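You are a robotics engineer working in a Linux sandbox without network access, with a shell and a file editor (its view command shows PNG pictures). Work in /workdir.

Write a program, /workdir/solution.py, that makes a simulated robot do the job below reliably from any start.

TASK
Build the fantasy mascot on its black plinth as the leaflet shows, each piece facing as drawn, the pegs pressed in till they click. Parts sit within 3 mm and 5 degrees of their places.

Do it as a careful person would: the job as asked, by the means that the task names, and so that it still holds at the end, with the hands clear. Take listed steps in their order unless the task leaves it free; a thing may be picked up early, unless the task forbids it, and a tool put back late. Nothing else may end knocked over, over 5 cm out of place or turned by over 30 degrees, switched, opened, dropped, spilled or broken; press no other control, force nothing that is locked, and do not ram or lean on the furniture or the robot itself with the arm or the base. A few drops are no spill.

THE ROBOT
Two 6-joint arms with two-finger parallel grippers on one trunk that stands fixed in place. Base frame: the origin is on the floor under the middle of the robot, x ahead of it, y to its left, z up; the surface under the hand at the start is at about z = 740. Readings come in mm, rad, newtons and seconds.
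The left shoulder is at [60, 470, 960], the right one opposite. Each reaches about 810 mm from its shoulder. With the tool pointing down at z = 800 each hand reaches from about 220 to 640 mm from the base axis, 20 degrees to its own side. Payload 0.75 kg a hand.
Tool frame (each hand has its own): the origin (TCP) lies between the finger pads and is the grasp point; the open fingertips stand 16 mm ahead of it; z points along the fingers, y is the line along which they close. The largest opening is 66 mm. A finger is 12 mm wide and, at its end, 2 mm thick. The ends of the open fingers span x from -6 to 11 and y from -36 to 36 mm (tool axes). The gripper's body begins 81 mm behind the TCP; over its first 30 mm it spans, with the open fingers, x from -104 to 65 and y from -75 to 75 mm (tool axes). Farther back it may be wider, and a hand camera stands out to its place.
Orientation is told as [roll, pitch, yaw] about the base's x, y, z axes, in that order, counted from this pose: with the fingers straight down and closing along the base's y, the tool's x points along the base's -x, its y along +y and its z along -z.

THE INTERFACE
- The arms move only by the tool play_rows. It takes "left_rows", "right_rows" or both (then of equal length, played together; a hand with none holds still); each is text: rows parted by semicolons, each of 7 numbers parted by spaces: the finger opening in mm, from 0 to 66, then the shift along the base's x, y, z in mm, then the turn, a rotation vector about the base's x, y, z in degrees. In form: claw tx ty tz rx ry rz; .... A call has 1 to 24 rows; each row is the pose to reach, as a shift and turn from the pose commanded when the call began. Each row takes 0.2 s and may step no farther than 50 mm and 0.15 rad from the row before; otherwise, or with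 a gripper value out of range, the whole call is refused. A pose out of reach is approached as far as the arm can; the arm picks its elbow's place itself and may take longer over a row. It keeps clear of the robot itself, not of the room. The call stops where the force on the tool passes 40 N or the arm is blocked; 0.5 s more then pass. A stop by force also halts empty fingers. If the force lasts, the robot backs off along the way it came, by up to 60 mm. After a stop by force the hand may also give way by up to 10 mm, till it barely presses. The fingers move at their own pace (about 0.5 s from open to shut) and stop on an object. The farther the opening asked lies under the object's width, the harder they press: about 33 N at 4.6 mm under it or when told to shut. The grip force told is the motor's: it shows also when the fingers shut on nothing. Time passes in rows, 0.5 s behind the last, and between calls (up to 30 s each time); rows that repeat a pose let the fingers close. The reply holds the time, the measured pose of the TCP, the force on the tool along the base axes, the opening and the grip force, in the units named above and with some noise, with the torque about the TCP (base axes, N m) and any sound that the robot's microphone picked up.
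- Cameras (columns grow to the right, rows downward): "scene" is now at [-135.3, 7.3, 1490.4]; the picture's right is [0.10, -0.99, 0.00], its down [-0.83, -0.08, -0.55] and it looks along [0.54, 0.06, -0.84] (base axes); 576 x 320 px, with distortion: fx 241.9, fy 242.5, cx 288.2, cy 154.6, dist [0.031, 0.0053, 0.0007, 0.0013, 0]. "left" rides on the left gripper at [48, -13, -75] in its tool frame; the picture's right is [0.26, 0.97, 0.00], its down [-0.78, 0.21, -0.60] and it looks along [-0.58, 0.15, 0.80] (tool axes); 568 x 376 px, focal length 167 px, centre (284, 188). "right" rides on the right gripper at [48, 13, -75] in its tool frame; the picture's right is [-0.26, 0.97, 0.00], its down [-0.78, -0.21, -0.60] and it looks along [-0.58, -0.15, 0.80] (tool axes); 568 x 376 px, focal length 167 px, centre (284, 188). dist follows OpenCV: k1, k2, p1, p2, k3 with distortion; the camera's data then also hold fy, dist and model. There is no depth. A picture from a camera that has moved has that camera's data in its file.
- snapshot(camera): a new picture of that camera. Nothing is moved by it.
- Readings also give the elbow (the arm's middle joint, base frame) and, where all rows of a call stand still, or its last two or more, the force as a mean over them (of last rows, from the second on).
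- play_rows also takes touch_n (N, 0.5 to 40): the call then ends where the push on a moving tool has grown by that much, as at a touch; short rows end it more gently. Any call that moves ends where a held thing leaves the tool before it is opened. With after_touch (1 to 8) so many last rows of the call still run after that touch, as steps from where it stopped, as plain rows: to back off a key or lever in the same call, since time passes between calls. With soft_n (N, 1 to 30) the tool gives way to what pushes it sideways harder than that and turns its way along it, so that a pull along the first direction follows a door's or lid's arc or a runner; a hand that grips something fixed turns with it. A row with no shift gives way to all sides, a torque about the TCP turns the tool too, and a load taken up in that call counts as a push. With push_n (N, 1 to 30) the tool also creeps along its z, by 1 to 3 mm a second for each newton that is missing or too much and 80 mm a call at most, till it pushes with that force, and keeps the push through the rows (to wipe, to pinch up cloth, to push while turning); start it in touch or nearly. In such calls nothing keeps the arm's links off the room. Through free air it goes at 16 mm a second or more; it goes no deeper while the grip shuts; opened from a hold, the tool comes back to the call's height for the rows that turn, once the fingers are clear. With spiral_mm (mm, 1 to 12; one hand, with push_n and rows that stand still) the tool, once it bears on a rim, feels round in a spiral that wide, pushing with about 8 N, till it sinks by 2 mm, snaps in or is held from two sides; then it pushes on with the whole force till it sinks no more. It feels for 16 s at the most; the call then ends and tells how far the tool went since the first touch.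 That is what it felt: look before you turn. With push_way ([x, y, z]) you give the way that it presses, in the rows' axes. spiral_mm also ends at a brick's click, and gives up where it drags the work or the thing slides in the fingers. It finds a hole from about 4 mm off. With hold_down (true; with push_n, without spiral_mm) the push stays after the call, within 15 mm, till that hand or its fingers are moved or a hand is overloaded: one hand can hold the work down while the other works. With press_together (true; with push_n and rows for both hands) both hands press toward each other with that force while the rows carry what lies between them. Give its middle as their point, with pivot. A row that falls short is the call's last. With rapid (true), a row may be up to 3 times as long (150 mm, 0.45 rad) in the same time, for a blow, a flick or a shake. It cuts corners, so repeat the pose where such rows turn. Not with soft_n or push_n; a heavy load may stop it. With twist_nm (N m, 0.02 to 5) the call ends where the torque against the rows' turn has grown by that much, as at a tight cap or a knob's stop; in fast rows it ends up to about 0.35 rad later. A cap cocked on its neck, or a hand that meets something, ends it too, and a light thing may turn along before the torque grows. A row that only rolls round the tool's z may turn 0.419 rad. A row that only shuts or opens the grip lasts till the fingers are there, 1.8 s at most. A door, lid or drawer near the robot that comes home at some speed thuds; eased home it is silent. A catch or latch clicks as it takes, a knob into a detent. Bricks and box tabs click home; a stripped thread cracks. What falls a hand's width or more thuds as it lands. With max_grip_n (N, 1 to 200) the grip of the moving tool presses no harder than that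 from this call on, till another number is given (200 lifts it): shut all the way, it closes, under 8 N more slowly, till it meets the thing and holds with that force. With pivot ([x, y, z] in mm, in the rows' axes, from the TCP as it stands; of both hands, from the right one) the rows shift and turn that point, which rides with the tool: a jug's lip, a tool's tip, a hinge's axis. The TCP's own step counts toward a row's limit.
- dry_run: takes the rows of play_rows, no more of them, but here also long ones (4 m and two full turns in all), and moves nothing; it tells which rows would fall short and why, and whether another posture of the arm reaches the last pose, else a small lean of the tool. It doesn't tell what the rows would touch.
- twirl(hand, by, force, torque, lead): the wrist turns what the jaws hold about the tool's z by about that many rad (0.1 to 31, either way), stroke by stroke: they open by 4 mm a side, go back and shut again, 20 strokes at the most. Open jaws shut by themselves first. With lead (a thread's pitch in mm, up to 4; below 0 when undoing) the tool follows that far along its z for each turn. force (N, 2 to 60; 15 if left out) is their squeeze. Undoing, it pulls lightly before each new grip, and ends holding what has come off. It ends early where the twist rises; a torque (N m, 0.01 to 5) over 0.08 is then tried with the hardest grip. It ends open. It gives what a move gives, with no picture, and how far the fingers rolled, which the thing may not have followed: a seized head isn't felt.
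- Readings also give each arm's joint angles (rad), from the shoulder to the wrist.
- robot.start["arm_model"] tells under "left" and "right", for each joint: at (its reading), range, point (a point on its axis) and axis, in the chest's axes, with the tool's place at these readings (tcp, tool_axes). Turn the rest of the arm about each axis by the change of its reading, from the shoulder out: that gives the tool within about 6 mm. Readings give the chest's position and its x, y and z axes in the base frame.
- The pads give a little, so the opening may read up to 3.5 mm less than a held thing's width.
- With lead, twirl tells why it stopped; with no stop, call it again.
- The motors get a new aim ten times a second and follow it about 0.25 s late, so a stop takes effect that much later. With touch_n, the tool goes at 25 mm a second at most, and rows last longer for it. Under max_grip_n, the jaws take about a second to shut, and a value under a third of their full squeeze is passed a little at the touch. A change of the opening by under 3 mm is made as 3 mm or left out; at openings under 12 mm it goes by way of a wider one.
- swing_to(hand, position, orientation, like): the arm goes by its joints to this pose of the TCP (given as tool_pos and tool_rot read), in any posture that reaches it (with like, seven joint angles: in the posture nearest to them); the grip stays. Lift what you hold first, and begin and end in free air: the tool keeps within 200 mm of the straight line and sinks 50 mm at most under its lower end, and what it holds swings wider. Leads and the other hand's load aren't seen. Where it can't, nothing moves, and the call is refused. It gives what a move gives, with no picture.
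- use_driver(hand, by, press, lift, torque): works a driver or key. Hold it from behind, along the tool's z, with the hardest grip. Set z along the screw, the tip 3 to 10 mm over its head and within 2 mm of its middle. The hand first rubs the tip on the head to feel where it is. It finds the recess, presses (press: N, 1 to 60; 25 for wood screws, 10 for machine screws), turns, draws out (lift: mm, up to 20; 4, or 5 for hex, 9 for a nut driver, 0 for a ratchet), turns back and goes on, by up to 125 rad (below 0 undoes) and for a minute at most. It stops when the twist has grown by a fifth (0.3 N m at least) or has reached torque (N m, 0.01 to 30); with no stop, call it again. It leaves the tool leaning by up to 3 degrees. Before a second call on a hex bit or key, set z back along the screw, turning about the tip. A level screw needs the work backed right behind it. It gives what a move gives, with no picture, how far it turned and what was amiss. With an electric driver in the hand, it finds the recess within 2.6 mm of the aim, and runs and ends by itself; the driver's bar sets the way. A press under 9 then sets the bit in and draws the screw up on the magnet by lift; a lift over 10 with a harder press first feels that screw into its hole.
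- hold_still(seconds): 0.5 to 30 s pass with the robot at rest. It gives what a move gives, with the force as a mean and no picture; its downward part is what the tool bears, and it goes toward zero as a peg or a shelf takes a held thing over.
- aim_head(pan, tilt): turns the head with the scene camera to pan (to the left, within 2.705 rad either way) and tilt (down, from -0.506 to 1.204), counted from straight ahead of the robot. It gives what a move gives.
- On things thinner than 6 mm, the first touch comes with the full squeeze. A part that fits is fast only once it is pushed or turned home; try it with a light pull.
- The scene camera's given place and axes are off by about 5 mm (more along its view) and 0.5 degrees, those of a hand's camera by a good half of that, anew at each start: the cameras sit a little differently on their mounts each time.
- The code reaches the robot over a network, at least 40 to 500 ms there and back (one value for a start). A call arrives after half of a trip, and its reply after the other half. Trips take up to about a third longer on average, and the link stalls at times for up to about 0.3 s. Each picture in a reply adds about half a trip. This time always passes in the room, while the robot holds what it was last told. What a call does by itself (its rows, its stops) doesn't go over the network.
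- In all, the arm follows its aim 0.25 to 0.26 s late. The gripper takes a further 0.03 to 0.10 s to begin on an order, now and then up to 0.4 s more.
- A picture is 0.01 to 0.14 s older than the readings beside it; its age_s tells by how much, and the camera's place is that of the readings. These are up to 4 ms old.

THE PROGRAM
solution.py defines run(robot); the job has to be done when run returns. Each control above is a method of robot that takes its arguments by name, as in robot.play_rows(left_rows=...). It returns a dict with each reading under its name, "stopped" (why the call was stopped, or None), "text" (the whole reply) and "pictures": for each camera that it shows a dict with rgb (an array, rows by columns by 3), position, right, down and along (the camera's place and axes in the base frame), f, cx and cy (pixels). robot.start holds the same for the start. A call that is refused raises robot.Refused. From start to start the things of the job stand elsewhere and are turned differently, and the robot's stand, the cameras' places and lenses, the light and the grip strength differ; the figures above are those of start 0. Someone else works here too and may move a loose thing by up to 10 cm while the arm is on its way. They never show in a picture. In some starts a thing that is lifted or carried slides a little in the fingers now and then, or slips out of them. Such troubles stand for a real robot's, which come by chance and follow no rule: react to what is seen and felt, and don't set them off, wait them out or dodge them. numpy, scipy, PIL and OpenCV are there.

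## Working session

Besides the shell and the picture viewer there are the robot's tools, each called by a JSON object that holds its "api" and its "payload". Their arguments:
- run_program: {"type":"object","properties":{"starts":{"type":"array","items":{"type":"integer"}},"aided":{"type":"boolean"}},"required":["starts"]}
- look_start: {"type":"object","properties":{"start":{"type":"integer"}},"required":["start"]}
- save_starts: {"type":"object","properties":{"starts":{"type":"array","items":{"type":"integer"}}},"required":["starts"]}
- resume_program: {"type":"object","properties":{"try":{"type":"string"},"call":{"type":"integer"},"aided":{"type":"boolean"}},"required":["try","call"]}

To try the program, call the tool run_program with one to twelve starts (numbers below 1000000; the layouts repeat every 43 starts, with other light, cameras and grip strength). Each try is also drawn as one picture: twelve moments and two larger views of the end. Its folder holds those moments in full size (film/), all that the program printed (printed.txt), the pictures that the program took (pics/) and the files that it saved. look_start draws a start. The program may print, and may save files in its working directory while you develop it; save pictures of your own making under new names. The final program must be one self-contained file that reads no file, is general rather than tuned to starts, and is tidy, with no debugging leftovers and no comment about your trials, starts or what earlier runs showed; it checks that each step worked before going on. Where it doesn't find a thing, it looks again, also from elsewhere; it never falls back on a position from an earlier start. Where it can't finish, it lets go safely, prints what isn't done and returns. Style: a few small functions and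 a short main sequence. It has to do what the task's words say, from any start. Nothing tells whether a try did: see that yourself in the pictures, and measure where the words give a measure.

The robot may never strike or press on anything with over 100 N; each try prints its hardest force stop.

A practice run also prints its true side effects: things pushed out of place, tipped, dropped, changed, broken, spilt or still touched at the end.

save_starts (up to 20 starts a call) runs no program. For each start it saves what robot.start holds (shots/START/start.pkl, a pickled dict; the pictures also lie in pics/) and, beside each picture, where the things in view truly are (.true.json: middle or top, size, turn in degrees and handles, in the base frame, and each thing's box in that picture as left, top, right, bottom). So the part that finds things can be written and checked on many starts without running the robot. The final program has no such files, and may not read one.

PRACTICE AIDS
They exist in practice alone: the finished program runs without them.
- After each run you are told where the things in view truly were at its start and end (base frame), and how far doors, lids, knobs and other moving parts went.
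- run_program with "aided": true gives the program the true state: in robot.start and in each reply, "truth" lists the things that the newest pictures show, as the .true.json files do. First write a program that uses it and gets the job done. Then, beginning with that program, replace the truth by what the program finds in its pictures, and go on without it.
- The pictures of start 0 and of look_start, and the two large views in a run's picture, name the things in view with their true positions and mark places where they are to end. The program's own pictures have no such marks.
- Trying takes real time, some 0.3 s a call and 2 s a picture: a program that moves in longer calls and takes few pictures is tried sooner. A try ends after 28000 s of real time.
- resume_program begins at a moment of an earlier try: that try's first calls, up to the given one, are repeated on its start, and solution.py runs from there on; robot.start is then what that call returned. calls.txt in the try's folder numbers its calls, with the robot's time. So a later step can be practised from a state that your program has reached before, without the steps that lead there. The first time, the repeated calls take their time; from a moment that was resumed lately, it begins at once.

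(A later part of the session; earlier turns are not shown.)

```bash
cd /workdir && cat src/p_hands.py src/q_seat.py; cat exp.py
```

```text
# ---------------------------------------------------------------- picking up and handing over


def set_claw(arm, opening):
    arm.claw = float(opening)
    play({arm: [arm.aim]})


def steer(arm, T, pace=.3):
    """Moves the tool to a pose, and learns from what is left of the error."""
    glide(arm, T, pace=pace, still=True)
    arm.trim = arm.trim + .35 * np.clip(joints_for(arm.side, T) - arm.q, -.01, .01)


def take_hold(arm, thing, grasp):
    """Goes in from the pose behind a grasp and shuts the fingers on the piece."""
    T = thing.T @ grasp.G[0]
    for _ in range(3):
        steer(arm, T @ shift(z=-10), .4)
        if norm(apply(inv(T), arm.tool[:3, 3]) + 10 * UP) < 1.2:
            break
    for _ in range(3):
        glide(arm, T, pace=.2, still=True)
        say('  at grasp', change(T, arm.tool), arm.force)  # DEV
        if norm(arm.tool[:3, 3] - T[:3, 3]) < 1.3:
            break
    else:
        play({arm: [resting_aim(arm, arm.q)]})
    opening, grip = arm.claw, inv(arm.tool) @ thing.T
    set_claw(arm, 0)
    say('  shut', thing.kind, arm.opening, grasp.width)  # DEV
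    if not max(grasp.width[0] - 7, 2) < arm.opening < grasp.width[0] + 4:
        set_claw(arm, opening)
        glide(arm, arm.tool @ shift(z=-BACK), pace=.3)
        raise Trouble('the fingers missed the %s' % thing.kind)
    grip[1, 3] += grasp.G[0, :3, 1] @ (inv(grip)[:3, 3] - grasp.G[0, :3, 3])
    arm.load, arm.grip, arm.grasp = thing, grip, grasp


def let_go(arm, opening):
    arm.load = None
    set_claw(arm, opening)
    glide(arm, arm.tool @ shift(z=-12), arm.tool @ shift(z=-BACK), pace=.3)


def held(arm):
    """The grasp that a hand has now."""
    return arm.grasp._replace(G=inv(arm.grip)[None], cost=np.zeros(1))


def both_views(world):
    return [snapshot(world, name) for name in SIDES]


def check_hold(arm):
    if arm.opening < 1.5:
        kind, arm.load = arm.load.kind, None
        raise Trouble('the %s slipped out of the fingers' % kind)


def match(things, views, sway, spread, pivot, scatter):
    """Fits things, as one, to views. If that fails, poses scattered about a pivot are tried. Tells whether they match."""
    starts, fronts = [thing.T for thing in things], [view.front(things) for view in views]
    result = fit([things], views, [spread], (3, 2, 1.4, 1.4, 1, 1, .7), sway, fronts)
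    say('  match', things[0].kind, result.misfit, result.pixels, change(inv(pivot) @ starts[0], inv(pivot) @ things[0].T))  # DEV
    if result.misfit[0] < .4:
        return True
    moves = pivot @ step_pose(RANDOM.uniform(-1, 1, (40, 6)) * scatter) @ inv(pivot)
    groups = [things] + [[Thing(thing.kind, move @ T) for thing, T in zip(things, starts)] for move in moves]
    for grains, kept in (((3, 3, 2), 8), ((2, 1.4, 1.4), 2), ((1, 1, 1, .7, .7), 1)):
        results = [fit([group], views, [(6, .2)], grains, sway, fronts) for group in groups]
        seen = np.array([result.pixels[0] for result in results])
        misfits = np.array([result.misfit[0] for result in results]) + (seen < .4 * np.median(seen))
        groups = [groups[i] for i in np.argsort(misfits)[:kept]]
    say('  wide match', misfits, seen, change(inv(pivot) @ starts[0], inv(pivot) @ groups[0][0].T))  # DEV
    for thing, best, start in zip(things, groups[0], starts):
        thing.T = best.T if misfits.min() < .45 else start
    return misfits.min() < .45


def fit_load(arm, views):
    """Measures how a piece sits in a hand, where it may have slid or swung."""
    check_hold(arm)
    sway = [(.3, .001) if view.arm is arm else (1.5, .005) for view in views]
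    found = match([arm.load], views, sway, (2.5, .1), arm.tool @ shift(PAD_MIDDLE, 0, 8), [10, 1, 10, .05, .6, .05])
    arm.grip = inv(arm.tool) @ arm.load.T
    return found


def come_to(world, arm, thing, grasp, floor=None):
    """Takes an open hand to the pose behind a grasp, and looks at the piece from there."""
    arm.claw = crowding(Obstacles(world, [thing]), arm, grasp, thing.T, floor)[1][0]
    q = joints_for(arm.side, thing.T @ grasp.G[0] @ pose(p=np.outer([-BACK, 0], UP)))
    make_room(world, arm, *q)
    travel(world, arm, q[0])
    if not match([thing], [snapshot(world, arm.name)], (.3, .001), (2, .04), shift(*thing.middle), [8, 8, 1, .03, .03, .3]):
        raise Trouble('the %s is not where it was' % thing.kind)


def pick(world, thing, arm, grasp):
    come_to(world, arm, thing, grasp, floor_of(thing))
    take_hold(arm, thing, grasp)
    glide(arm, shift(z=RISE) @ arm.tool, pace=.25)
    fit_load(arm, [snapshot(world, arm.name)])


def meeting(world, giver, grasp):
    """Joint angles of both arms for a hand-over, the taker's still behind its grasp; None if there are none."""
    taker, count = giver.other, 6000
    tools = pose(Rotation.random(count, RANDOM).as_matrix(), RANDOM.uniform([250, -170, 830], [520, 170, 1050], (count, 3)))
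    back = pose(p=np.outer([0, -BACK], UP))[:, None]
    a, b = joints_for(giver.side, tools @ back), joints_for(taker.side, tools @ giver.grip @ grasp.G[0] @ back)
    costs = short_of(np.minimum(slack(a), slack(b)).min(0), .35, .08, .1) + tools[:, 2, 3] / 60 + (
        effort(a[0], giver.q) + effort(b[1], taker.q)) / 12
    obstacles = Obstacles(world, [giver.load])
    for i in np.argsort(costs)[:min(np.isfinite(costs).sum(), 80)]:
        ours, theirs = arm_balls(giver, a[0, i]), arm_balls(taker, b[0, i])
        if (min(obstacles.room(giver, a[:, i]).min(), obstacles.room(taker, b[:, i]).min()) > 24
                and min(between(ours[-6:], theirs), between(ours, theirs[-6:])) > 30):
            return a[0, i], b[1, i]


def hand_over(world, giver, grasp, postures):
    taker, thing = giver.other, giver.load
    make_room(world, giver, postures[0])
    travel(world, giver, postures[0], still=True)
    taker.claw = min(grasp.passage[0] + 12, 66)
    travel(world, taker, postures[1], still=True)
    views = both_views(world)
    fit_load(giver, views)
    fit([[thing]], views, [(2, .02)], (1, .7, .7), [(.2, .001) if view.arm is taker else (1.5, .005) for view in views])
    take_hold(taker, thing, grasp)
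    let_go(giver, np.clip(giver.grasp.passage[0] + 10, 12, 66))
    taker.note_pose(chain(taker.side, taker.reading)[0])
    fit_load(taker, both_views(world))


def bring(world, arm, goal):
    """Hands the held piece over till it is in a grasp that can seat it. Returns the arm that has it then."""
    for hand_overs in (2, 1, 1, 0):
        obstacles, kind = Obstacles(world, [arm.load]), arm.load.kind
        stay = seatable(obstacles, arm, kind, held(arm), goal, 1).cost.min(initial=np.inf)
        say('  stay', stay)  # DEV
        if stay < HAND_OVER + 1.5 or stay < np.inf and not hand_overs:
            return arm
        options = takers(obstacles, arm.other, kind, goal, hand_overs)
        costs = clash(held(arm), options)[0] + options.cost
        say('  options', np.sort(costs)[:4])  # DEV
        for i in np.argsort(costs)[:min((costs < stay - 1).sum(), 8)]:
            postures = meeting(world, arm, options.take([i]))
            if postures:
                hand_over(world, arm, options.take([i]), postures)
                arm = arm.other
                break
        else:
            if stay < np.inf:
                return arm
    raise Trouble('no grasp can seat the %s' % kind)
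# ---------------------------------------------------------------- seating a piece


def depth_of(kind):
    """How deep a piece's joint goes."""
    pegs = part_of(kind).get('pegs')
    return -pegs[0][3] if pegs else 12


def watch(world, arm, holder, targets, distances=(135, 175)):
    """Takes an arm to where its camera has a clear view of points, from another side than the holder's camera."""
    obstacles = Obstacles(world, [], [holder])
    q, sight = viewpoints(obstacles, arm, targets.mean(0), distances, .2, 4000)
    eyes = (chain(arm.side, q)[0] @ arm.lens)[:, None, None, :3, 3]
    rays = targets[:, None] + unit(eyes - targets[:, None]) * np.arange(10, 110, 4.)[:, None]
    gaps = Obstacles(world, [holder.load], [holder]).gaps(np.concatenate([rays, 0 * rays[..., :1]], -1), 4)
    alike = sight @ unit(targets.mean(0) - (holder.tool @ holder.lens)[:3, 3])
    costs = 8 * (gaps < 2.5).mean(1) + 3 * alike ** 2 + 4 * (sight[:, 2] + .5) ** 2 + .04 * effort(q, arm.q)
    for i in np.argsort(costs)[:6]:
        way = route(obstacles, arm, q[i])
        if way is not None:
            say('  watch', costs[i], gaps[i], sight[i], alike[i])  # DEV
            arm.trim = np.zeros(6)
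            follow({arm: way}, still=True)
            return True
    return False


def assembly(world):
    return [world.plinth] + [thing for thing in world.things if thing.seated]


def measure(world, arm, hosts, views):
    """Fits the held piece and what it goes on; the rest of the mascot moves along."""
    before, grip = hosts[0].T, arm.grip
    result = fit([[arm.load], hosts], views, [(1.5, .04), (2, .01)], (1.4, 1, 1, .7, .7), sway=(1., .004))
    for thing in assembly(world):
        if thing not in hosts:
            thing.T = hosts[0].T @ inv(before) @ thing.T
    arm.grip = inv(arm.tool) @ arm.load.T
    say('  measure', result.misfit, result.pixels, 'grip', change(grip, arm.grip), 'host', change(before, hosts[0].T))  # DEV
    return result


def pushing(arm, point, force):
    """By how much the aims must lead the joints for the hand to push at a point with a force."""
    return jacobian(arm.side, arm.q, point)[:3].T @ force / 1000 / STIFFNESS


def offset_of(arm, goal):
    """Where the end of the held piece's joint is in the frame of its seat, and how the piece is turned there."""
    T, kind = inv(goal) @ arm.load.T, arm.load.kind
    tip = JOINTS.get(kind, 0) - depth_of(kind) * UP
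    return apply(T, tip) - tip, turn_of(T[:3, :3])


def line_up(arm, goal, height, mm=.6, tries=6):
    """Steers the held piece to a height over its seat. Tells whether it was there already."""
    for count in range(tries):
        off, turned = offset_of(arm, goal)
        say('    off', off.round(2), np.degrees(turned).round(1))  # DEV
        if norm(off[:2]) < mm and abs(off[2] - height) < 1 and norm(turned) < .02:
            break
        steer(arm, goal @ shift(z=height) @ inv(arm.grip))
    return count == 0


def hosts_of(world, seat):
    """The things to go by in seating a piece."""
    host = host_of(world, seat)
    return [host] + [thing for thing in assembly(world) if seat.kind == 'body' and thing is not host]


def insert(world, arm, seat):
    """Lowers the held piece into its seat, with both cameras on it."""
    def look():
        check_hold(arm)
        views, grip = both_views(world), arm.grip
        if measure(world, arm, hosts_of(world, seat), views).misfit[0] > .35 or norm(step_of(inv(grip) @ arm.grip)[:3]) > 2:
            fit_load(arm, views)
            measure(world, arm, hosts_of(world, seat), views)
        return goal_of(world, seat)
    depth, goal = depth_of(seat.kind), goal_of(world, seat)
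    q = joints_for(arm.side, goal @ pose(p=np.outer([depth + 12, 0], UP)) @ inv(arm.grip))
    make_room(world, arm, *q)
    travel(world, arm, q[0], still=True)
    watch(world, arm.other, arm, apply(goal, JOINTS.get(seat.kind, 0) + np.outer([3, depth + 4, depth + 20], UP)))
    goal = look()
    for _ in range(6):
        for count in range(4):
            if line_up(arm, goal, depth + 2, .7 + .1 * count) and count:
                break
            goal = look()
        glide(arm, shift(z=depth - 5 - offset_of(arm, goal)[0][2]) @ arm.tool, pace=.1)
        goal = look()
        say('  in?', *offset_of(arm, goal), arm.force)  # DEV
        if offset_of(arm, goal)[0][2] < depth - 2.2:
            glide(arm, goal @ shift(z=1) @ inv(arm.grip), pace=.15, still=True)
            return look()
    raise Trouble('the %s did not find its hole' % seat.kind)


def press(arm, T, point, clicks, slide=8):
    """Pushes down from the tool's pose T, harder and harder, till so many clicks have been heard or the fingers slide."""
    rest, start = resting_aim(arm, joints_for(arm.side, T)), None
    for force in (6, 10, 13, 16, 19, 22, 25, 28, 31):
        if arm.clicks >= clicks:
            break
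        reply = play({arm: np.linspace(arm.aim, rest + pushing(arm, point, -force * UP), 3)[1:]}, rest=0)
        start = arm.tool if start is None else start
        moved = apply(arm.tool @ inv(start), point) - point
        say('    press', force, moved.round(1), np.degrees(turn_of(arm.tool[:3, :3] @ T[:3, :3].T)).round(1), arm.force, arm.opening)  # DEV
        if cut_short(reply):
            arm.resync()
        if cut_short(reply) or norm(moved) > slide:
            break
    play({arm: np.linspace(arm.aim, resting_aim(arm, arm.q), 4)[1:]})


def press_held(world, arm, goal, clicks):
    """Presses the held piece in and lets go of it."""
    thing = arm.load
    press(arm, goal @ shift(z=.5) @ inv(arm.grip), apply(arm.tool, np.array([PAD_MIDDLE, 0, 8])), clicks, 8 if arm.grasp.wedge[0] > .12 else 3)
    let_go(arm, crowding(Obstacles(world, [thing]), arm, held(arm), thing.T)[1][0])
    thing.T = goal


def best_of(options):
    """The arm with the best of its grasps, and that grasp."""
    arm = min(options, key=lambda arm: options[arm].cost.min(initial=np.inf))
    if not len(options[arm].cost):
        raise Trouble('no hand can get at the piece')
    return arm, options[arm].take([options[arm].cost.argmin()])


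def press_anew(world, thing, goal, tried, clicks):
    """Takes a piece that stands loose in its seat where it widens under the fingers, and presses again."""
    grasps, obstacles = grasps_of(thing.kind), Obstacles(world, [thing])
    alike = sum(np.exp(-norm(grasps.G[:, :3, 3] - G[:3, 3]) ** 2 / 200) * (grasps.G[:, :3, 1] @ G[:3, 1]) ** 2 for G in tried)
    grasps = grasps.plus((np.clip(.3 - grasps.wedge, 0, .6) / .15) ** 2 + 2 * alike)
    arm, grasp = best_of({arm: seatable(obstacles, arm, thing.kind, grasps, goal, 200) for arm in world.arms})
    say('  ANEW', arm.name, tell(grasp))  # DEV
    tried.append(grasp.G[0])
    come_to(world, arm, thing, grasp)
    take_hold(arm, thing, grasp)
    fit_load(arm, [snapshot(world, arm.name)])
    press_held(world, arm, goal, clicks)


def poke(world, thing, spot, clicks):
    """Presses on top of a piece with the shut fingertips."""
    points = cloud(thing.kind, 1.)[0]
    top = points[norm(points[:, :2] - spot) < 6, 2].max()
    R = Rotation.random(3000, RANDOM).as_matrix()
    R = R[R[:, 2, 2] < -.5]
    G = pose(R, np.c_[np.tile(spot, (len(R), 1)), top + np.abs(R[:, 2, :2]) @ [6, 2]]) @ shift(-PAD_MIDDLE, 0, -16)
    pokes, obstacles = Grasps(G, *np.zeros((3, len(G))), 3 + 3 * R[:, 2, 2]), Obstacles(world, [thing])
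    options = {arm: pokes.plus(strain(arm, pokes, thing.T)).varied(60) for arm in world.arms}
    arm, way = best_of({arm: found.plus(crowding(obstacles, arm, found, thing.T)[0]) for arm, found in options.items()})
    say('  POKE', arm.name, spot, tell(way))  # DEV
    T, arm.claw = thing.T @ way.G[0], 0.
    q = joints_for(arm.side, shift(z=RISE) @ T)
    make_room(world, arm, q)
    travel(world, arm, q)
    for height in (8, 6):
        steer(arm, shift(z=height) @ T)
    glide(arm, T, pace=.1)
    press(arm, T, apply(T, np.array([PAD_MIDDLE, 0, 16])), clicks)
    glide(arm, shift(z=RISE) @ T)


def seat_piece(world, arm, seat):
    thing, clicks = arm.load, arm.clicks + CLICKS.get(seat.kind, 1)
    goal, tried = insert(world, arm, seat), [inv(arm.grip)]
    say('  down', *offset_of(arm, goal))  # DEV
    press_held(world, arm, goal, clicks)
    report(world, thing, seat, arm.clicks - clicks)  # DEV
    for spot in 2 * SPOTS.get(seat.kind, [None, None]):
        if arm.clicks >= clicks:
            break
        poke(world, thing, spot, clicks) if spot else press_anew(world, thing, goal, tried, clicks)
        report(world, thing, seat, arm.clicks - clicks)  # DEV
    thing.seated = True
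    return arm.clicks >= clicks
import sys; sys.path.insert(0,'/workdir')
from dev import *
def go(robot,path,call,first=0,last=20,under=()):
    w=revive(path,robot);CLOCK[1]=call
    try:
        for k,seat in list(enumerate(SEATS))[first:last]:
            P=sorted([p+(t,) for t in w.things if t.kind==seat.kind and not t.seated for p in plan_picks(w,t,goal_of(w,seat))],key=lambda p:p[0])
            cost,arm,g,n,t=P[0];say('PLAN',k,seat.kind,arm.name,n,tell(g),describe(t))
            pick(w,t,arm,g)
            if seat.kind in under: underside(w,arm)
            arm=bring(w,arm,goal_of(w,seat));seat_piece(w,arm,seat)
            dump((w,),'ck%d_%d.pkl'%(k+1,CLOCK[1]))
    finally: dump((w,MOVES,VIEWS[-60:]),'state.pkl')
```

```bash
cd /workdir && cat dev.py; cat src/m_search.py
```

```text
import glob,pickle,sys,time,os
for _f in sorted(glob.glob(os.environ.get('SRC','/workdir/src')+'/[a-y]_*.py')): exec(compile(open(_f).read(),_f,'exec'))
def show(im,f='a'): cv2.imwrite(f'/workdir/v/{f}.png',np.ascontiguousarray(np.clip(im,0,255).astype(np.uint8)[...,::-1]))
def sheet(ims,n):
    ims=list(ims); ims+=[ims[0]*0]*(-len(ims)%n); return np.vstack([np.hstack(ims[i:i+n]) for i in range(0,len(ims),n)])
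def crop(im,c,r,out):
    s=out/(2*r); M=np.array([[s,0,out/2-s*c[0]],[0,s,out/2-s*c[1]]]); return cv2.warpAffine(im,M,(out,out),flags=cv2.INTER_CUBIC)
np.set_printoptions(precision=3,suppress=True,linewidth=170)
LOG=[];MOVES=[];VIEWS=[]
def say(*a):
    with open('say.txt','a') as f: print('[%.0f %.0f]'%(CLOCK[0],time.process_time()),*a,file=f)
CLOCK=[0,0]
def note_move(arm,way,still): MOVES.append((arm.name,np.array(way),arm.aim,arm.q,arm.offset,arm.trim,still,arm.load and arm.load.kind,CLOCK[0]))
_snapshot=snapshot
def snapshot(world,name):
    v=_snapshot(world,name);v.index=len(VIEWS);v.call=CLOCK[1];VIEWS.append(v);return v
class Spy:
    def __init__(s,r): s.r=r;s.start=r.start
    def __getattr__(s,n):
        def call(**k):
            o=getattr(s.r,n)(**k);CLOCK[1]+=1
            if 't' in o: CLOCK[0]=o['t']
            odd=[l for l in o.get('text','').split('\n') if l and not l.startswith(('t:','left_','right_','chest','stops so far','head pan','left joints','right joints'))]
            if odd and n not in('snapshot','dry_run'): say('   TEXT',CLOCK[1],n,odd)
            return o
        return call
def dump(obj,name):
    w=obj[0];r=w.robot;w.robot=None
    for a in w.arms: a.robot=None
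    import io
    class P(pickle.Pickler):
        def persistent_id(s,o): return o.__name__ if isinstance(o,type) and globals().get(o.__name__) is o and o.__module__==__name__ else None
    with open(name,'wb') as f: P(f).dump(obj)
    w.robot=r
    for a in w.arms: a.robot=r
def undump(name):
    class U(pickle.Unpickler):
        def persistent_load(s,n): return globals()[n]
    return U(open(name,'rb')).load()
NAME={'front leg':'front leg','big hind leg':'hind leg','ruffed neck':'neck','curved tail':'tail','tail flame':'flame','back spine':'spine','mascot head':'head','mascot body':'body','mascot plinth':'plinth'}
def describe(t):
    p=cloud(t.kind,2.)[0];c=apply(t.T,(p.min(0)+p.max(0))/2)
    return '%s %s yaw %.0f tilt %.0f low %.1f'%(t.kind,c.round(1),np.degrees(np.arctan2(t.T[1,0],t.T[0,0])),np.degrees(np.arccos(np.clip(t.T[2,2],-1,1))),t.points()[:,2].min())
def overlay(v,t,size=200,pad=1.):
    v.hook=lambda L:(L['image'],L['expected']*(.5+.5*L['free'][...,None]));o=compare(v,v.front([t]),cloud(t.kind,v.step(t,.6)),inv(v.C)@t.T,1,t.kind!='plinth');v.hook=None
    if o is None: return [np.zeros((size,size,3),np.uint8)]*2
    h,w=o[0].shape[:2];return [crop(np.clip(a*1.3,0,255).astype(np.uint8),(w/2,h/2),max(h,w)/2*pad,size) for a in o[:2]]
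def change(A,B):
    d=step_of(inv(A)@B);return '%s mm %s deg'%(d[:3].round(1),np.degrees(d[3:]).round(1))
def ncalls(run): return int([l for l in open(f'/workdir/runs/{run}/calls.txt') if l.strip()][-1].split()[0].strip(':.'))
def revive(path,robot):
    w=undump(path)[0];w.robot=Spy(robot)
    for a in w.arms: a.robot=w.robot;a.clicks=0;a.note(robot.start)
    return w
def shots(views,things,name,size=260):
    ims=[]
    for v in views:
        ims.append(cv2.resize(v.image,(size*568//376,size)))
        for t in things: ims+=overlay(v,t,size)
    n=len(ims)//len(views);im=np.vstack([np.hstack(ims[i:i+n]) for i in range(0,len(ims),n)]);cv2.imwrite(name+'.png',np.ascontiguousarray(im[...,::-1]))
def topmap(w,s=1.):
    im=np.full((int(560*s),int(1300*s),3),200,np.uint8)
    P=lambda p:np.stack([(650-p[...,1])*s,(720-p[...,0])*s],-1).astype(np.int32)
    for d in w.decks(): cv2.fillConvexPoly(im,P(d),(150,130,100))
    cv2.polylines(im,[P(leaflet_corners(w.leaflet)[[0,1,5,4]])],True,(0,0,0))
    pts=np.vstack([t.points(1.) for t in w.things]);col=np.vstack([cloud(t.kind,1.)[2] for t in w.things]);o=np.argsort(pts[:,2])
    u=P(pts[o]);ok=(u>=0).all(1)&(u<im.shape[1::-1]).all(1);im[u[ok,1],u[ok,0]]=col[o][ok]
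    u=P(w.clutter);ok=(u>=0).all(1)&(u<im.shape[1::-1]).all(1);im[u[ok,1],u[ok,0]]=(255,0,0)
    return im
def tell(g): return 'cost %.1f at %s z %s y %s w %.0f p %.0f wedge %.2f'%(g.cost[0],apply(g.G[0],np.array([4,0,10.])).round(0),g.G[0,:3,2].round(2),g.G[0,:3,1].round(2),g.width[0],g.passage[0],g.wedge[0])
def report(w,thing,seat,missing):
    hosts=hosts_of(w,seat);keep=[t.T for t in [thing]+hosts]
    r=fit([[thing],hosts],both_views(w),[(2,.05),(2,.01)],(1.4,1,1,.7,.7))
    say('SEATED' if missing>=0 else 'NO SNAP %d'%missing,seat.kind,r.misfit,r.pixels,change(goal_of(w,seat),thing.T),(inv(hosts[0].T)@thing.T)[:3,3].round(1))
    for t,T in zip([thing]+hosts,keep): t.T=T
def underside(w,arm):
    t=arm.load;best=None
    for yaw in np.arange(0,6.28,.2):
        T=pose(spin(2,yaw)@arm.tool[:3,:3],[400,60*arm.side,1060]);q=joints_for(arm.side,T)
        if best is None or slack(q)>slack(best): best=q
    make_room(w,arm,best);travel(w,arm,best,still=True);o=arm.other;old=[];out=[]
    for k in range(3):
        q,sight=viewpoints(Obstacles(w,[],[arm]),o,apply(t.T,np.array(JOINTS.get(t.kind,(0,0,0)),float)),(110,150),-1.3,20000)
        c=-4*sight@t.T[:3,2]+sum(5*np.maximum(.4-norm(sight-s),0) for s in old);i=np.argmin(c);old.append(sight[i])
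        travel(w,o,q[i],still=True);V=both_views(w);fit_load(arm,V);out.append((V,t.T))
    dump((w,out),'under_%s.pkl'%t.kind);travel(w,o,home(o))
# ---------------------------------------------------------------- finding the pieces

PAINTS = ('purple', 'pink', 'yellow', 'orange', 'teal', 'green', 'red', 'blue')
STOCK = {'front leg': 2, 'hind leg': 2, 'spine': 5}
# Ground colour, size of its patch and kinds, in the order of the search.
SORTS = (('teal', 30, ['body']), ('green', 18, ['head']), ('pink', 18, ['left wing', 'right wing']),
         ('yellow', 14, ['neck']), ('orange', 14, ['hind leg']), ('pink', 14, ['tail']), ('purple', 14, ['front leg']),
         ('orange', 10, ['flame']), ('yellow', 8, ['spine']), ('blue', 10, ['left ear', 'right ear']),
         ('red', 10, ['left horn', 'right horn']))


def lacking(world, kind):
    return STOCK.get(kind, 1) - sum(thing.kind == kind for thing in world.things)


def tint(colours):
    """Colours without their brightness."""
    colours = np.asarray(colours, np.float32)
    return colours / (colours.sum(-1, keepdims=True) + 20)


class Mask:
    """What a view shows of coloured things that are not yet accounted for."""

    def __init__(self, view):
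        world = view.world
        self.view, self.front = view, view.front(world.things)
        self.open = self.front.copy()
        for thing in world.things[1:]:
            self.account_for(thing)
        painted = [box((-98, 60), (-33, 33), [0])]
        eye = apply(inv(world.plinth.T), view.C[:3, 3])
        painted += [box([np.sign(eye[0]) * 105], (-57, 57), (2, -24))] * int(abs(eye[0]) > 105)
        painted += [box((-107, 107), [np.sign(eye[1]) * 55], (2, -24))] * int(abs(eye[1]) > 55)
        for corners in [apply(world.plinth.T, area) for area in painted] + [leaflet_corners(world.leaflet)]:
            view.fill(self.open, corners, 0)
        image = view.level(1)
        mask = vivid(blur(image, .6))
        self.paint = shrink(grow(mask, 5), 5)
        self.paint[mask > 0] = norm(tint(image[mask > 0])[:, None] - tint([COLOUR[p] for p in PAINTS])).argmin(1) + 2

    def account_for(self, thing):
        depth = np.full_like(self.front, 1e4)
        self.view.cover(depth, thing)
        self.open[depth < 1e4] = 0
        np.minimum(self.front, depth, out=self.front)

    def shows(self, points):
        """Which points lie in the open, and the paint that shows there: 0 for none, 1 for a dull one."""
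        uv, depth = self.view.project(points)
        h, w = self.open.shape
        u, v = np.moveaxis(np.clip(uv.round(), 0, [w - 1, h - 1]).astype(int), -1, 0)
        return (depth > 30) & (u % (w - 1) > 0) & (v % (h - 1) > 0) & (self.open[v, u] > depth - 3), self.paint[v, u]

    def maps(self):
        """The distance from the patches with its slope, and their tints."""
        patches, mask = np.minimum(self.paint, 1), (self.paint > 1).astype(np.float32)
        outside, inside = (cv2.distanceTransform(m, cv2.DIST_L2, 3) for m in (1 - patches, patches))
        gap = blur(outside - inside + patches - .5, .8)
        tints = tint(blur(self.view.level(1) * mask[..., None], 2) / (blur(mask, 2)[..., None] + .01))
        return np.dstack([gap, *np.gradient(gap)[::-1]]).astype(np.float32), tints


def paint_shares(masks, points):
    """For points in the room, how well the views agree that they are coloured, and on which paint."""
    hits = np.zeros((len(points), len(PAINTS) + 2), np.float32)
    for mask in masks:
        rays = mask.view.C[:3, 3] - points
        i = np.flatnonzero(norm(rays) < np.minimum(420, 2 * rays[:, 2]))
        seen, paint = mask.shows(points[i])
        hits[i[seen], paint[seen]] += 1
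    looks = hits.sum(1) + .3
    return (looks > 2) * (1 - (hits[:, 0] + .3) / looks), hits[:, 2:] / looks[:, None]


def find_clutter(world, masks):
    """Points that are coloured in nearly all views and that have support."""
    points, grid = [], table_grid(3., TABLE)
    heights = np.min([(grid @ planes[:, :3].T + planes[:, 3]).max(-1) for planes in world.blocks()], 0)
    support, decks = heights > 5, heights < 5
    for z in range(745, 860, 7):
        grid[..., 2] = z
        tested = support | decks if DECK < z < DECK + 15 else support & (~decks | (z > DECK))
        solid = np.zeros(grid.shape[:2], np.uint8)
        solid[tested] = paint_shares(masks, grid[tested])[0] > .6
        points.append(grid[solid > 0])
        support = support if z < 750 else grow(solid, 7) > 0
    return np.vstack(points)


def densest(points, shares, size):
    """The middle of the strongest patch of about a size among weighted points, and its strength."""
    if not shares.any():
        return None, 0
    picks = points[RANDOM.choice(len(points), 150, p=shares / shares.sum())]
    for _ in range(3):
        pull = np.exp(-cdist(picks, points[shares > 0], 'sqeuclidean') / (2 * size ** 2)) * shares[shares > 0]
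        picks = pull @ points[shares > 0] / (pull.sum(1, keepdims=True) + 1e-9)
    return picks[pull.sum(1).argmax()], pull.sum(1).max()


@lru_cache
def sketch(kind):
    """A few rings of points round a piece's middle, their normals and their mean tints."""
    part = part_of(kind)
    grid = skin(part, np.linspace(0, 1, 28)[:, None], np.linspace(0, part['repeats'], 25)[None] - part['repeats'] / 48)
    points, normals = (a.reshape(27, 24, 3)[[0, 3, 6, 9, 13, 17, 20, 23, 26], ::2].reshape(-1, 3) for a in facets(grid))
    fine, _, colours = cloud(kind, 1.5)
    near = cKDTree(fine).query(points, 40)[1]
    coloured = vivid(colours[None])[0][near][..., None]
    tints = tint((colours[near] * coloured).sum(1) / (coloured.sum(1) + .01))
    return (points - middle_of(kind)).astype(np.float32), unit(normals).astype(np.float32), tints


@lru_cache
def hull_of(kind):
    points = cloud(kind, 4.)[0] - middle_of(kind)
    return points[ConvexHull(points).vertices]


@lru_cache
def rest_attitudes(kind):
    """Orientations in which a piece can lie or stand."""
    faces = ConvexHull(hull_of(kind)).equations
    ups = [UP]
    for down in faces[np.argsort(-faces[:, 3]), :3]:
        if len(ups) < 6 and max(np.array(ups) @ -down) < .8:
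            ups.append(-down)
    lying = [Rotation.align_vectors([UP], [up])[0].as_matrix() for up in ups]
    return (spin(2, np.arange(16) * np.pi / 8)[:, None] @ np.array(lying)).reshape(-1, 3, 3)


def trace(kind, masks, maps, R, p, level):
    """How badly poses of a piece's middle match the coloured patches, and steps toward a better match."""
    points, normals, tints = sketch(kind)
    arms, normals = (a @ np.swapaxes(R, 1, 2).astype(np.float32) for a in (points, normals))
    costs, rows = 0, []
    for mask, (gaps, colours) in zip(masks, maps):
        C = mask.view.C.astype(np.float32)
        rays = arms + (p - C[:3, 3])[:, None].astype(np.float32)
        X = rays @ C[:3, :3]
        facing = ((rays * normals).sum(2) < 0).reshape(-1, 9, 12)
        rim = (facing & ~(np.roll(facing, 1, 2) & np.roll(facing, -1, 2))).reshape(X.shape[:2])
        depth = np.maximum(X[..., 2:], 5)
        uv = (X[..., :2] / depth * mask.view.f + mask.view.centre - .5).astype(np.float32)
        gap, front, colour = (cv2.remap(a, uv, None, cv2.INTER_LINEAR) for a in (gaps, mask.open, colours))
        seen, slope, gap = front > X[..., 2] - 3, gap[..., 1:], gap[..., 0] * depth[..., 0] / mask.view.f
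        gap = np.where(gap > 0, gap, np.minimum(gap + .7, 0) * rim)
        off = np.minimum(((colour - tints) ** 2).sum(2) * 120, 6) * facing.reshape(gap.shape)
        costs += np.where(seen, np.clip(gap, -4, 7) ** 2 + off, 6).mean(1) / len(masks)
        slope = np.dstack([slope, -(slope * X[..., :2] / depth).sum(2)]) @ C[:3, :3].T
        trust = seen * (rim | (gap > 0)) / np.sqrt(1 + (gap / np.where(gap > 0, 6, 3)) ** 2)
        rows.append(np.dstack([slope, np.cross(arms, slope), gap]) * trust[..., None])
    rows = np.concatenate(rows, 1).astype(np.float32)
    H = np.swapaxes(rows, 1, 2) @ rows
    damping = weight(.5, 1 / length_of(kind)) + np.diag([0, 0, 0, 1e9, 1e9, 0]) * level
    return costs, -np.linalg.solve(H[:, :6, :6] + damping, H[:, :6, 6:])[..., 0]


def guesses(kind, masks, maps, place, level):
    """Poses of a piece near a place that match the patches; with level, only poses of rest."""
    R = rest_attitudes(kind) if level else np.r_[rest_attitudes(kind), Rotation.random(70, RANDOM).as_matrix()]
    p = place + RANDOM.normal(size=(len(R), 3)) * length_of(kind) * .04
    for breadth in (100, 100, 50, 30, 20, 12, 4) if level else (170, 170, 100, 70, 50, 40, 30, 25, 20, 8):
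        lowest = p[:, 2] + (R[:, 2] @ hull_of(kind).T).min(1)
        p[:, 2] += np.clip(lowest, TABLE - 2, DECK + 2) - lowest
        costs, steps = trace(kind, masks, maps, R, p, level)
        order, best = np.argsort(costs), []
        while len(order) and len(best) < breadth:
            best.append(order[0])
            order = order[(R[order] * R[order[0]]).sum((1, 2)) < 1 + 2 * np.cos(.35)]
        R, p = turn(1.3 * steps[best, 3:]) @ R[best], p[best] + 1.3 * steps[best, :3]
    return pose(R, p - R @ middle_of(kind))[costs[best] < min(1.5 * costs.min() + 1.5, 8)]


def best_views(masks, place, count):
    """The masks that show a place best: unhidden, near and from different sides; and how near each one is worth."""
    around = place + box((-20, 0, 20), (-20, 0, 20), (4, 14))
    rays = place - np.array([mask.view.C[:3, 3] for mask in masks])
    worth = np.array([mask.shows(around)[0].mean() ** 2 for mask in masks]) / norm(rays)
    chosen = {}
    while len(chosen) < count and worth.max() > 4e-4:
        chosen[masks[worth.argmax()]] = 1 / worth.max()
        worth = worth * np.minimum(norm(unit(rays) - unit(rays[worth.argmax()])) * 2.5, 1)
    return chosen


def stands_out(thing, masks):
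    """Whether a piece rests on something and covers patches that nothing else accounts for."""
    points = apply(thing.T, sketch(thing.kind)[0] * .85 + middle_of(thing.kind))
    shares = [np.mean(np.logical_and(*mask.shows(points))) for mask in masks]
    thing.shares = np.round(shares, 2)  # DEV
    return TABLE - 6 < thing.points(4.)[:, 2].min() < DECK + 5 and max(shares) > .6


def twin(thing):
    """The mirrored kind of piece, lying as nearly as it can like this one."""
    side, name = thing.kind.split()
    flat = np.linalg.svd(sketch(thing.kind)[0], full_matrices=False)[2][2]
    mirror = pose(np.eye(3) - 2 * np.outer(flat, flat), 2 * flat * (flat @ middle_of(thing.kind)))
    return Thing(('left ' if side == 'right' else 'right ') + name, thing.T @ mirror @ np.diag([1, -1, 1, 1]))


def identify(kinds, masks, place):
    """The piece of one of these kinds that best explains the patch at a place; None if none does."""
    views, fronts, maps = zip(*[(mask.view, mask.front, mask.maps()) for mask in masks])
    things = [Thing(kind, T) for kind in kinds for level in (True, False)
              for T in guesses(kind, masks, maps, place, level)]
    grain = 1 + length_of(kinds[0]) / 80
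    for grains, kept in (([1.2] * 3, 3), ([1.2, 1, .8], 1), ([1.2, 1.2, 1, 1, .8, .8], 1)):
        misfits = np.array([fit([[thing]], views, [(10, .3)], grain * np.array(grains), (1.8, .006), fronts).misfit[0]
                            + (not stands_out(thing, masks)) for thing in things])
        say('   ', place.round(), [(things[i].kind, round(float(misfits[i]), 2)) for i in np.argsort(misfits)[:3]]) if kept == 1 else 0  # DEV
        things = [things[i] for i in np.argsort(misfits)[:kept] if misfits[i] < min(.85, misfits.min() + .25)]
        if len(things) == 1 and len(kinds) == 2 and len(grains) == 3:
            things.append(twin(things[0]))
    return things[0] if things and misfits.min() < .4 else None


def look_closely(world, masks, place, size, count=3):
    """Takes pictures of a place till there are enough near ones, and returns the best masks of it."""
    near = 125 + 2.5 * size
    for _ in range(count):
        good = [mask for mask, worth in best_views(masks, place, count).items() if worth < 1.25 * near]
        if len(good) < count and world.robot:
            sights = [unit(place - mask.view.C[:3, 3]) for mask in good]
            view = look_at(world, world.arms, place, (near - 25, near), sights)
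            masks += [Mask(view)] if view else []
    return list(best_views(masks, place, 4))


def take_stock(world, views):
    """Finds the pieces that the world lacks, the large ones first."""
    masks = [Mask(view) for view in views]
    world.clutter = find_clutter(world, masks)
    for paint, size, kinds in 2 * SORTS:
        tried = [np.zeros(3)]
        while any(lacking(world, kind) for kind in kinds) and len(tried) < 4 + STOCK.get(kinds[0], len(kinds)):
            solid, shares = paint_shares(masks, world.clutter)
            world.clutter, shares = world.clutter[solid > .5], shares[solid > .5, PAINTS.index(paint)]
            place, strength = densest(world.clutter, shares * (cdist(world.clutter, tried).min(1) > 1.5 * size), size)
            if strength < 2:
                break
            tried.append(place)
            chosen = look_closely(world, masks, place, size)
            say(paint, round(strength, 1), np.round(list(best_views(masks, place, 4).values())))  # DEV
            thing = chosen and identify([kind for kind in kinds if lacking(world, kind)], chosen, place)
            if thing:
                world.things.append(thing)
                world.clutter = world.clutter[cKDTree(thing.points()).query(world.clutter)[0] > 6]
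                for mask in masks:
                    mask.account_for(thing)
```

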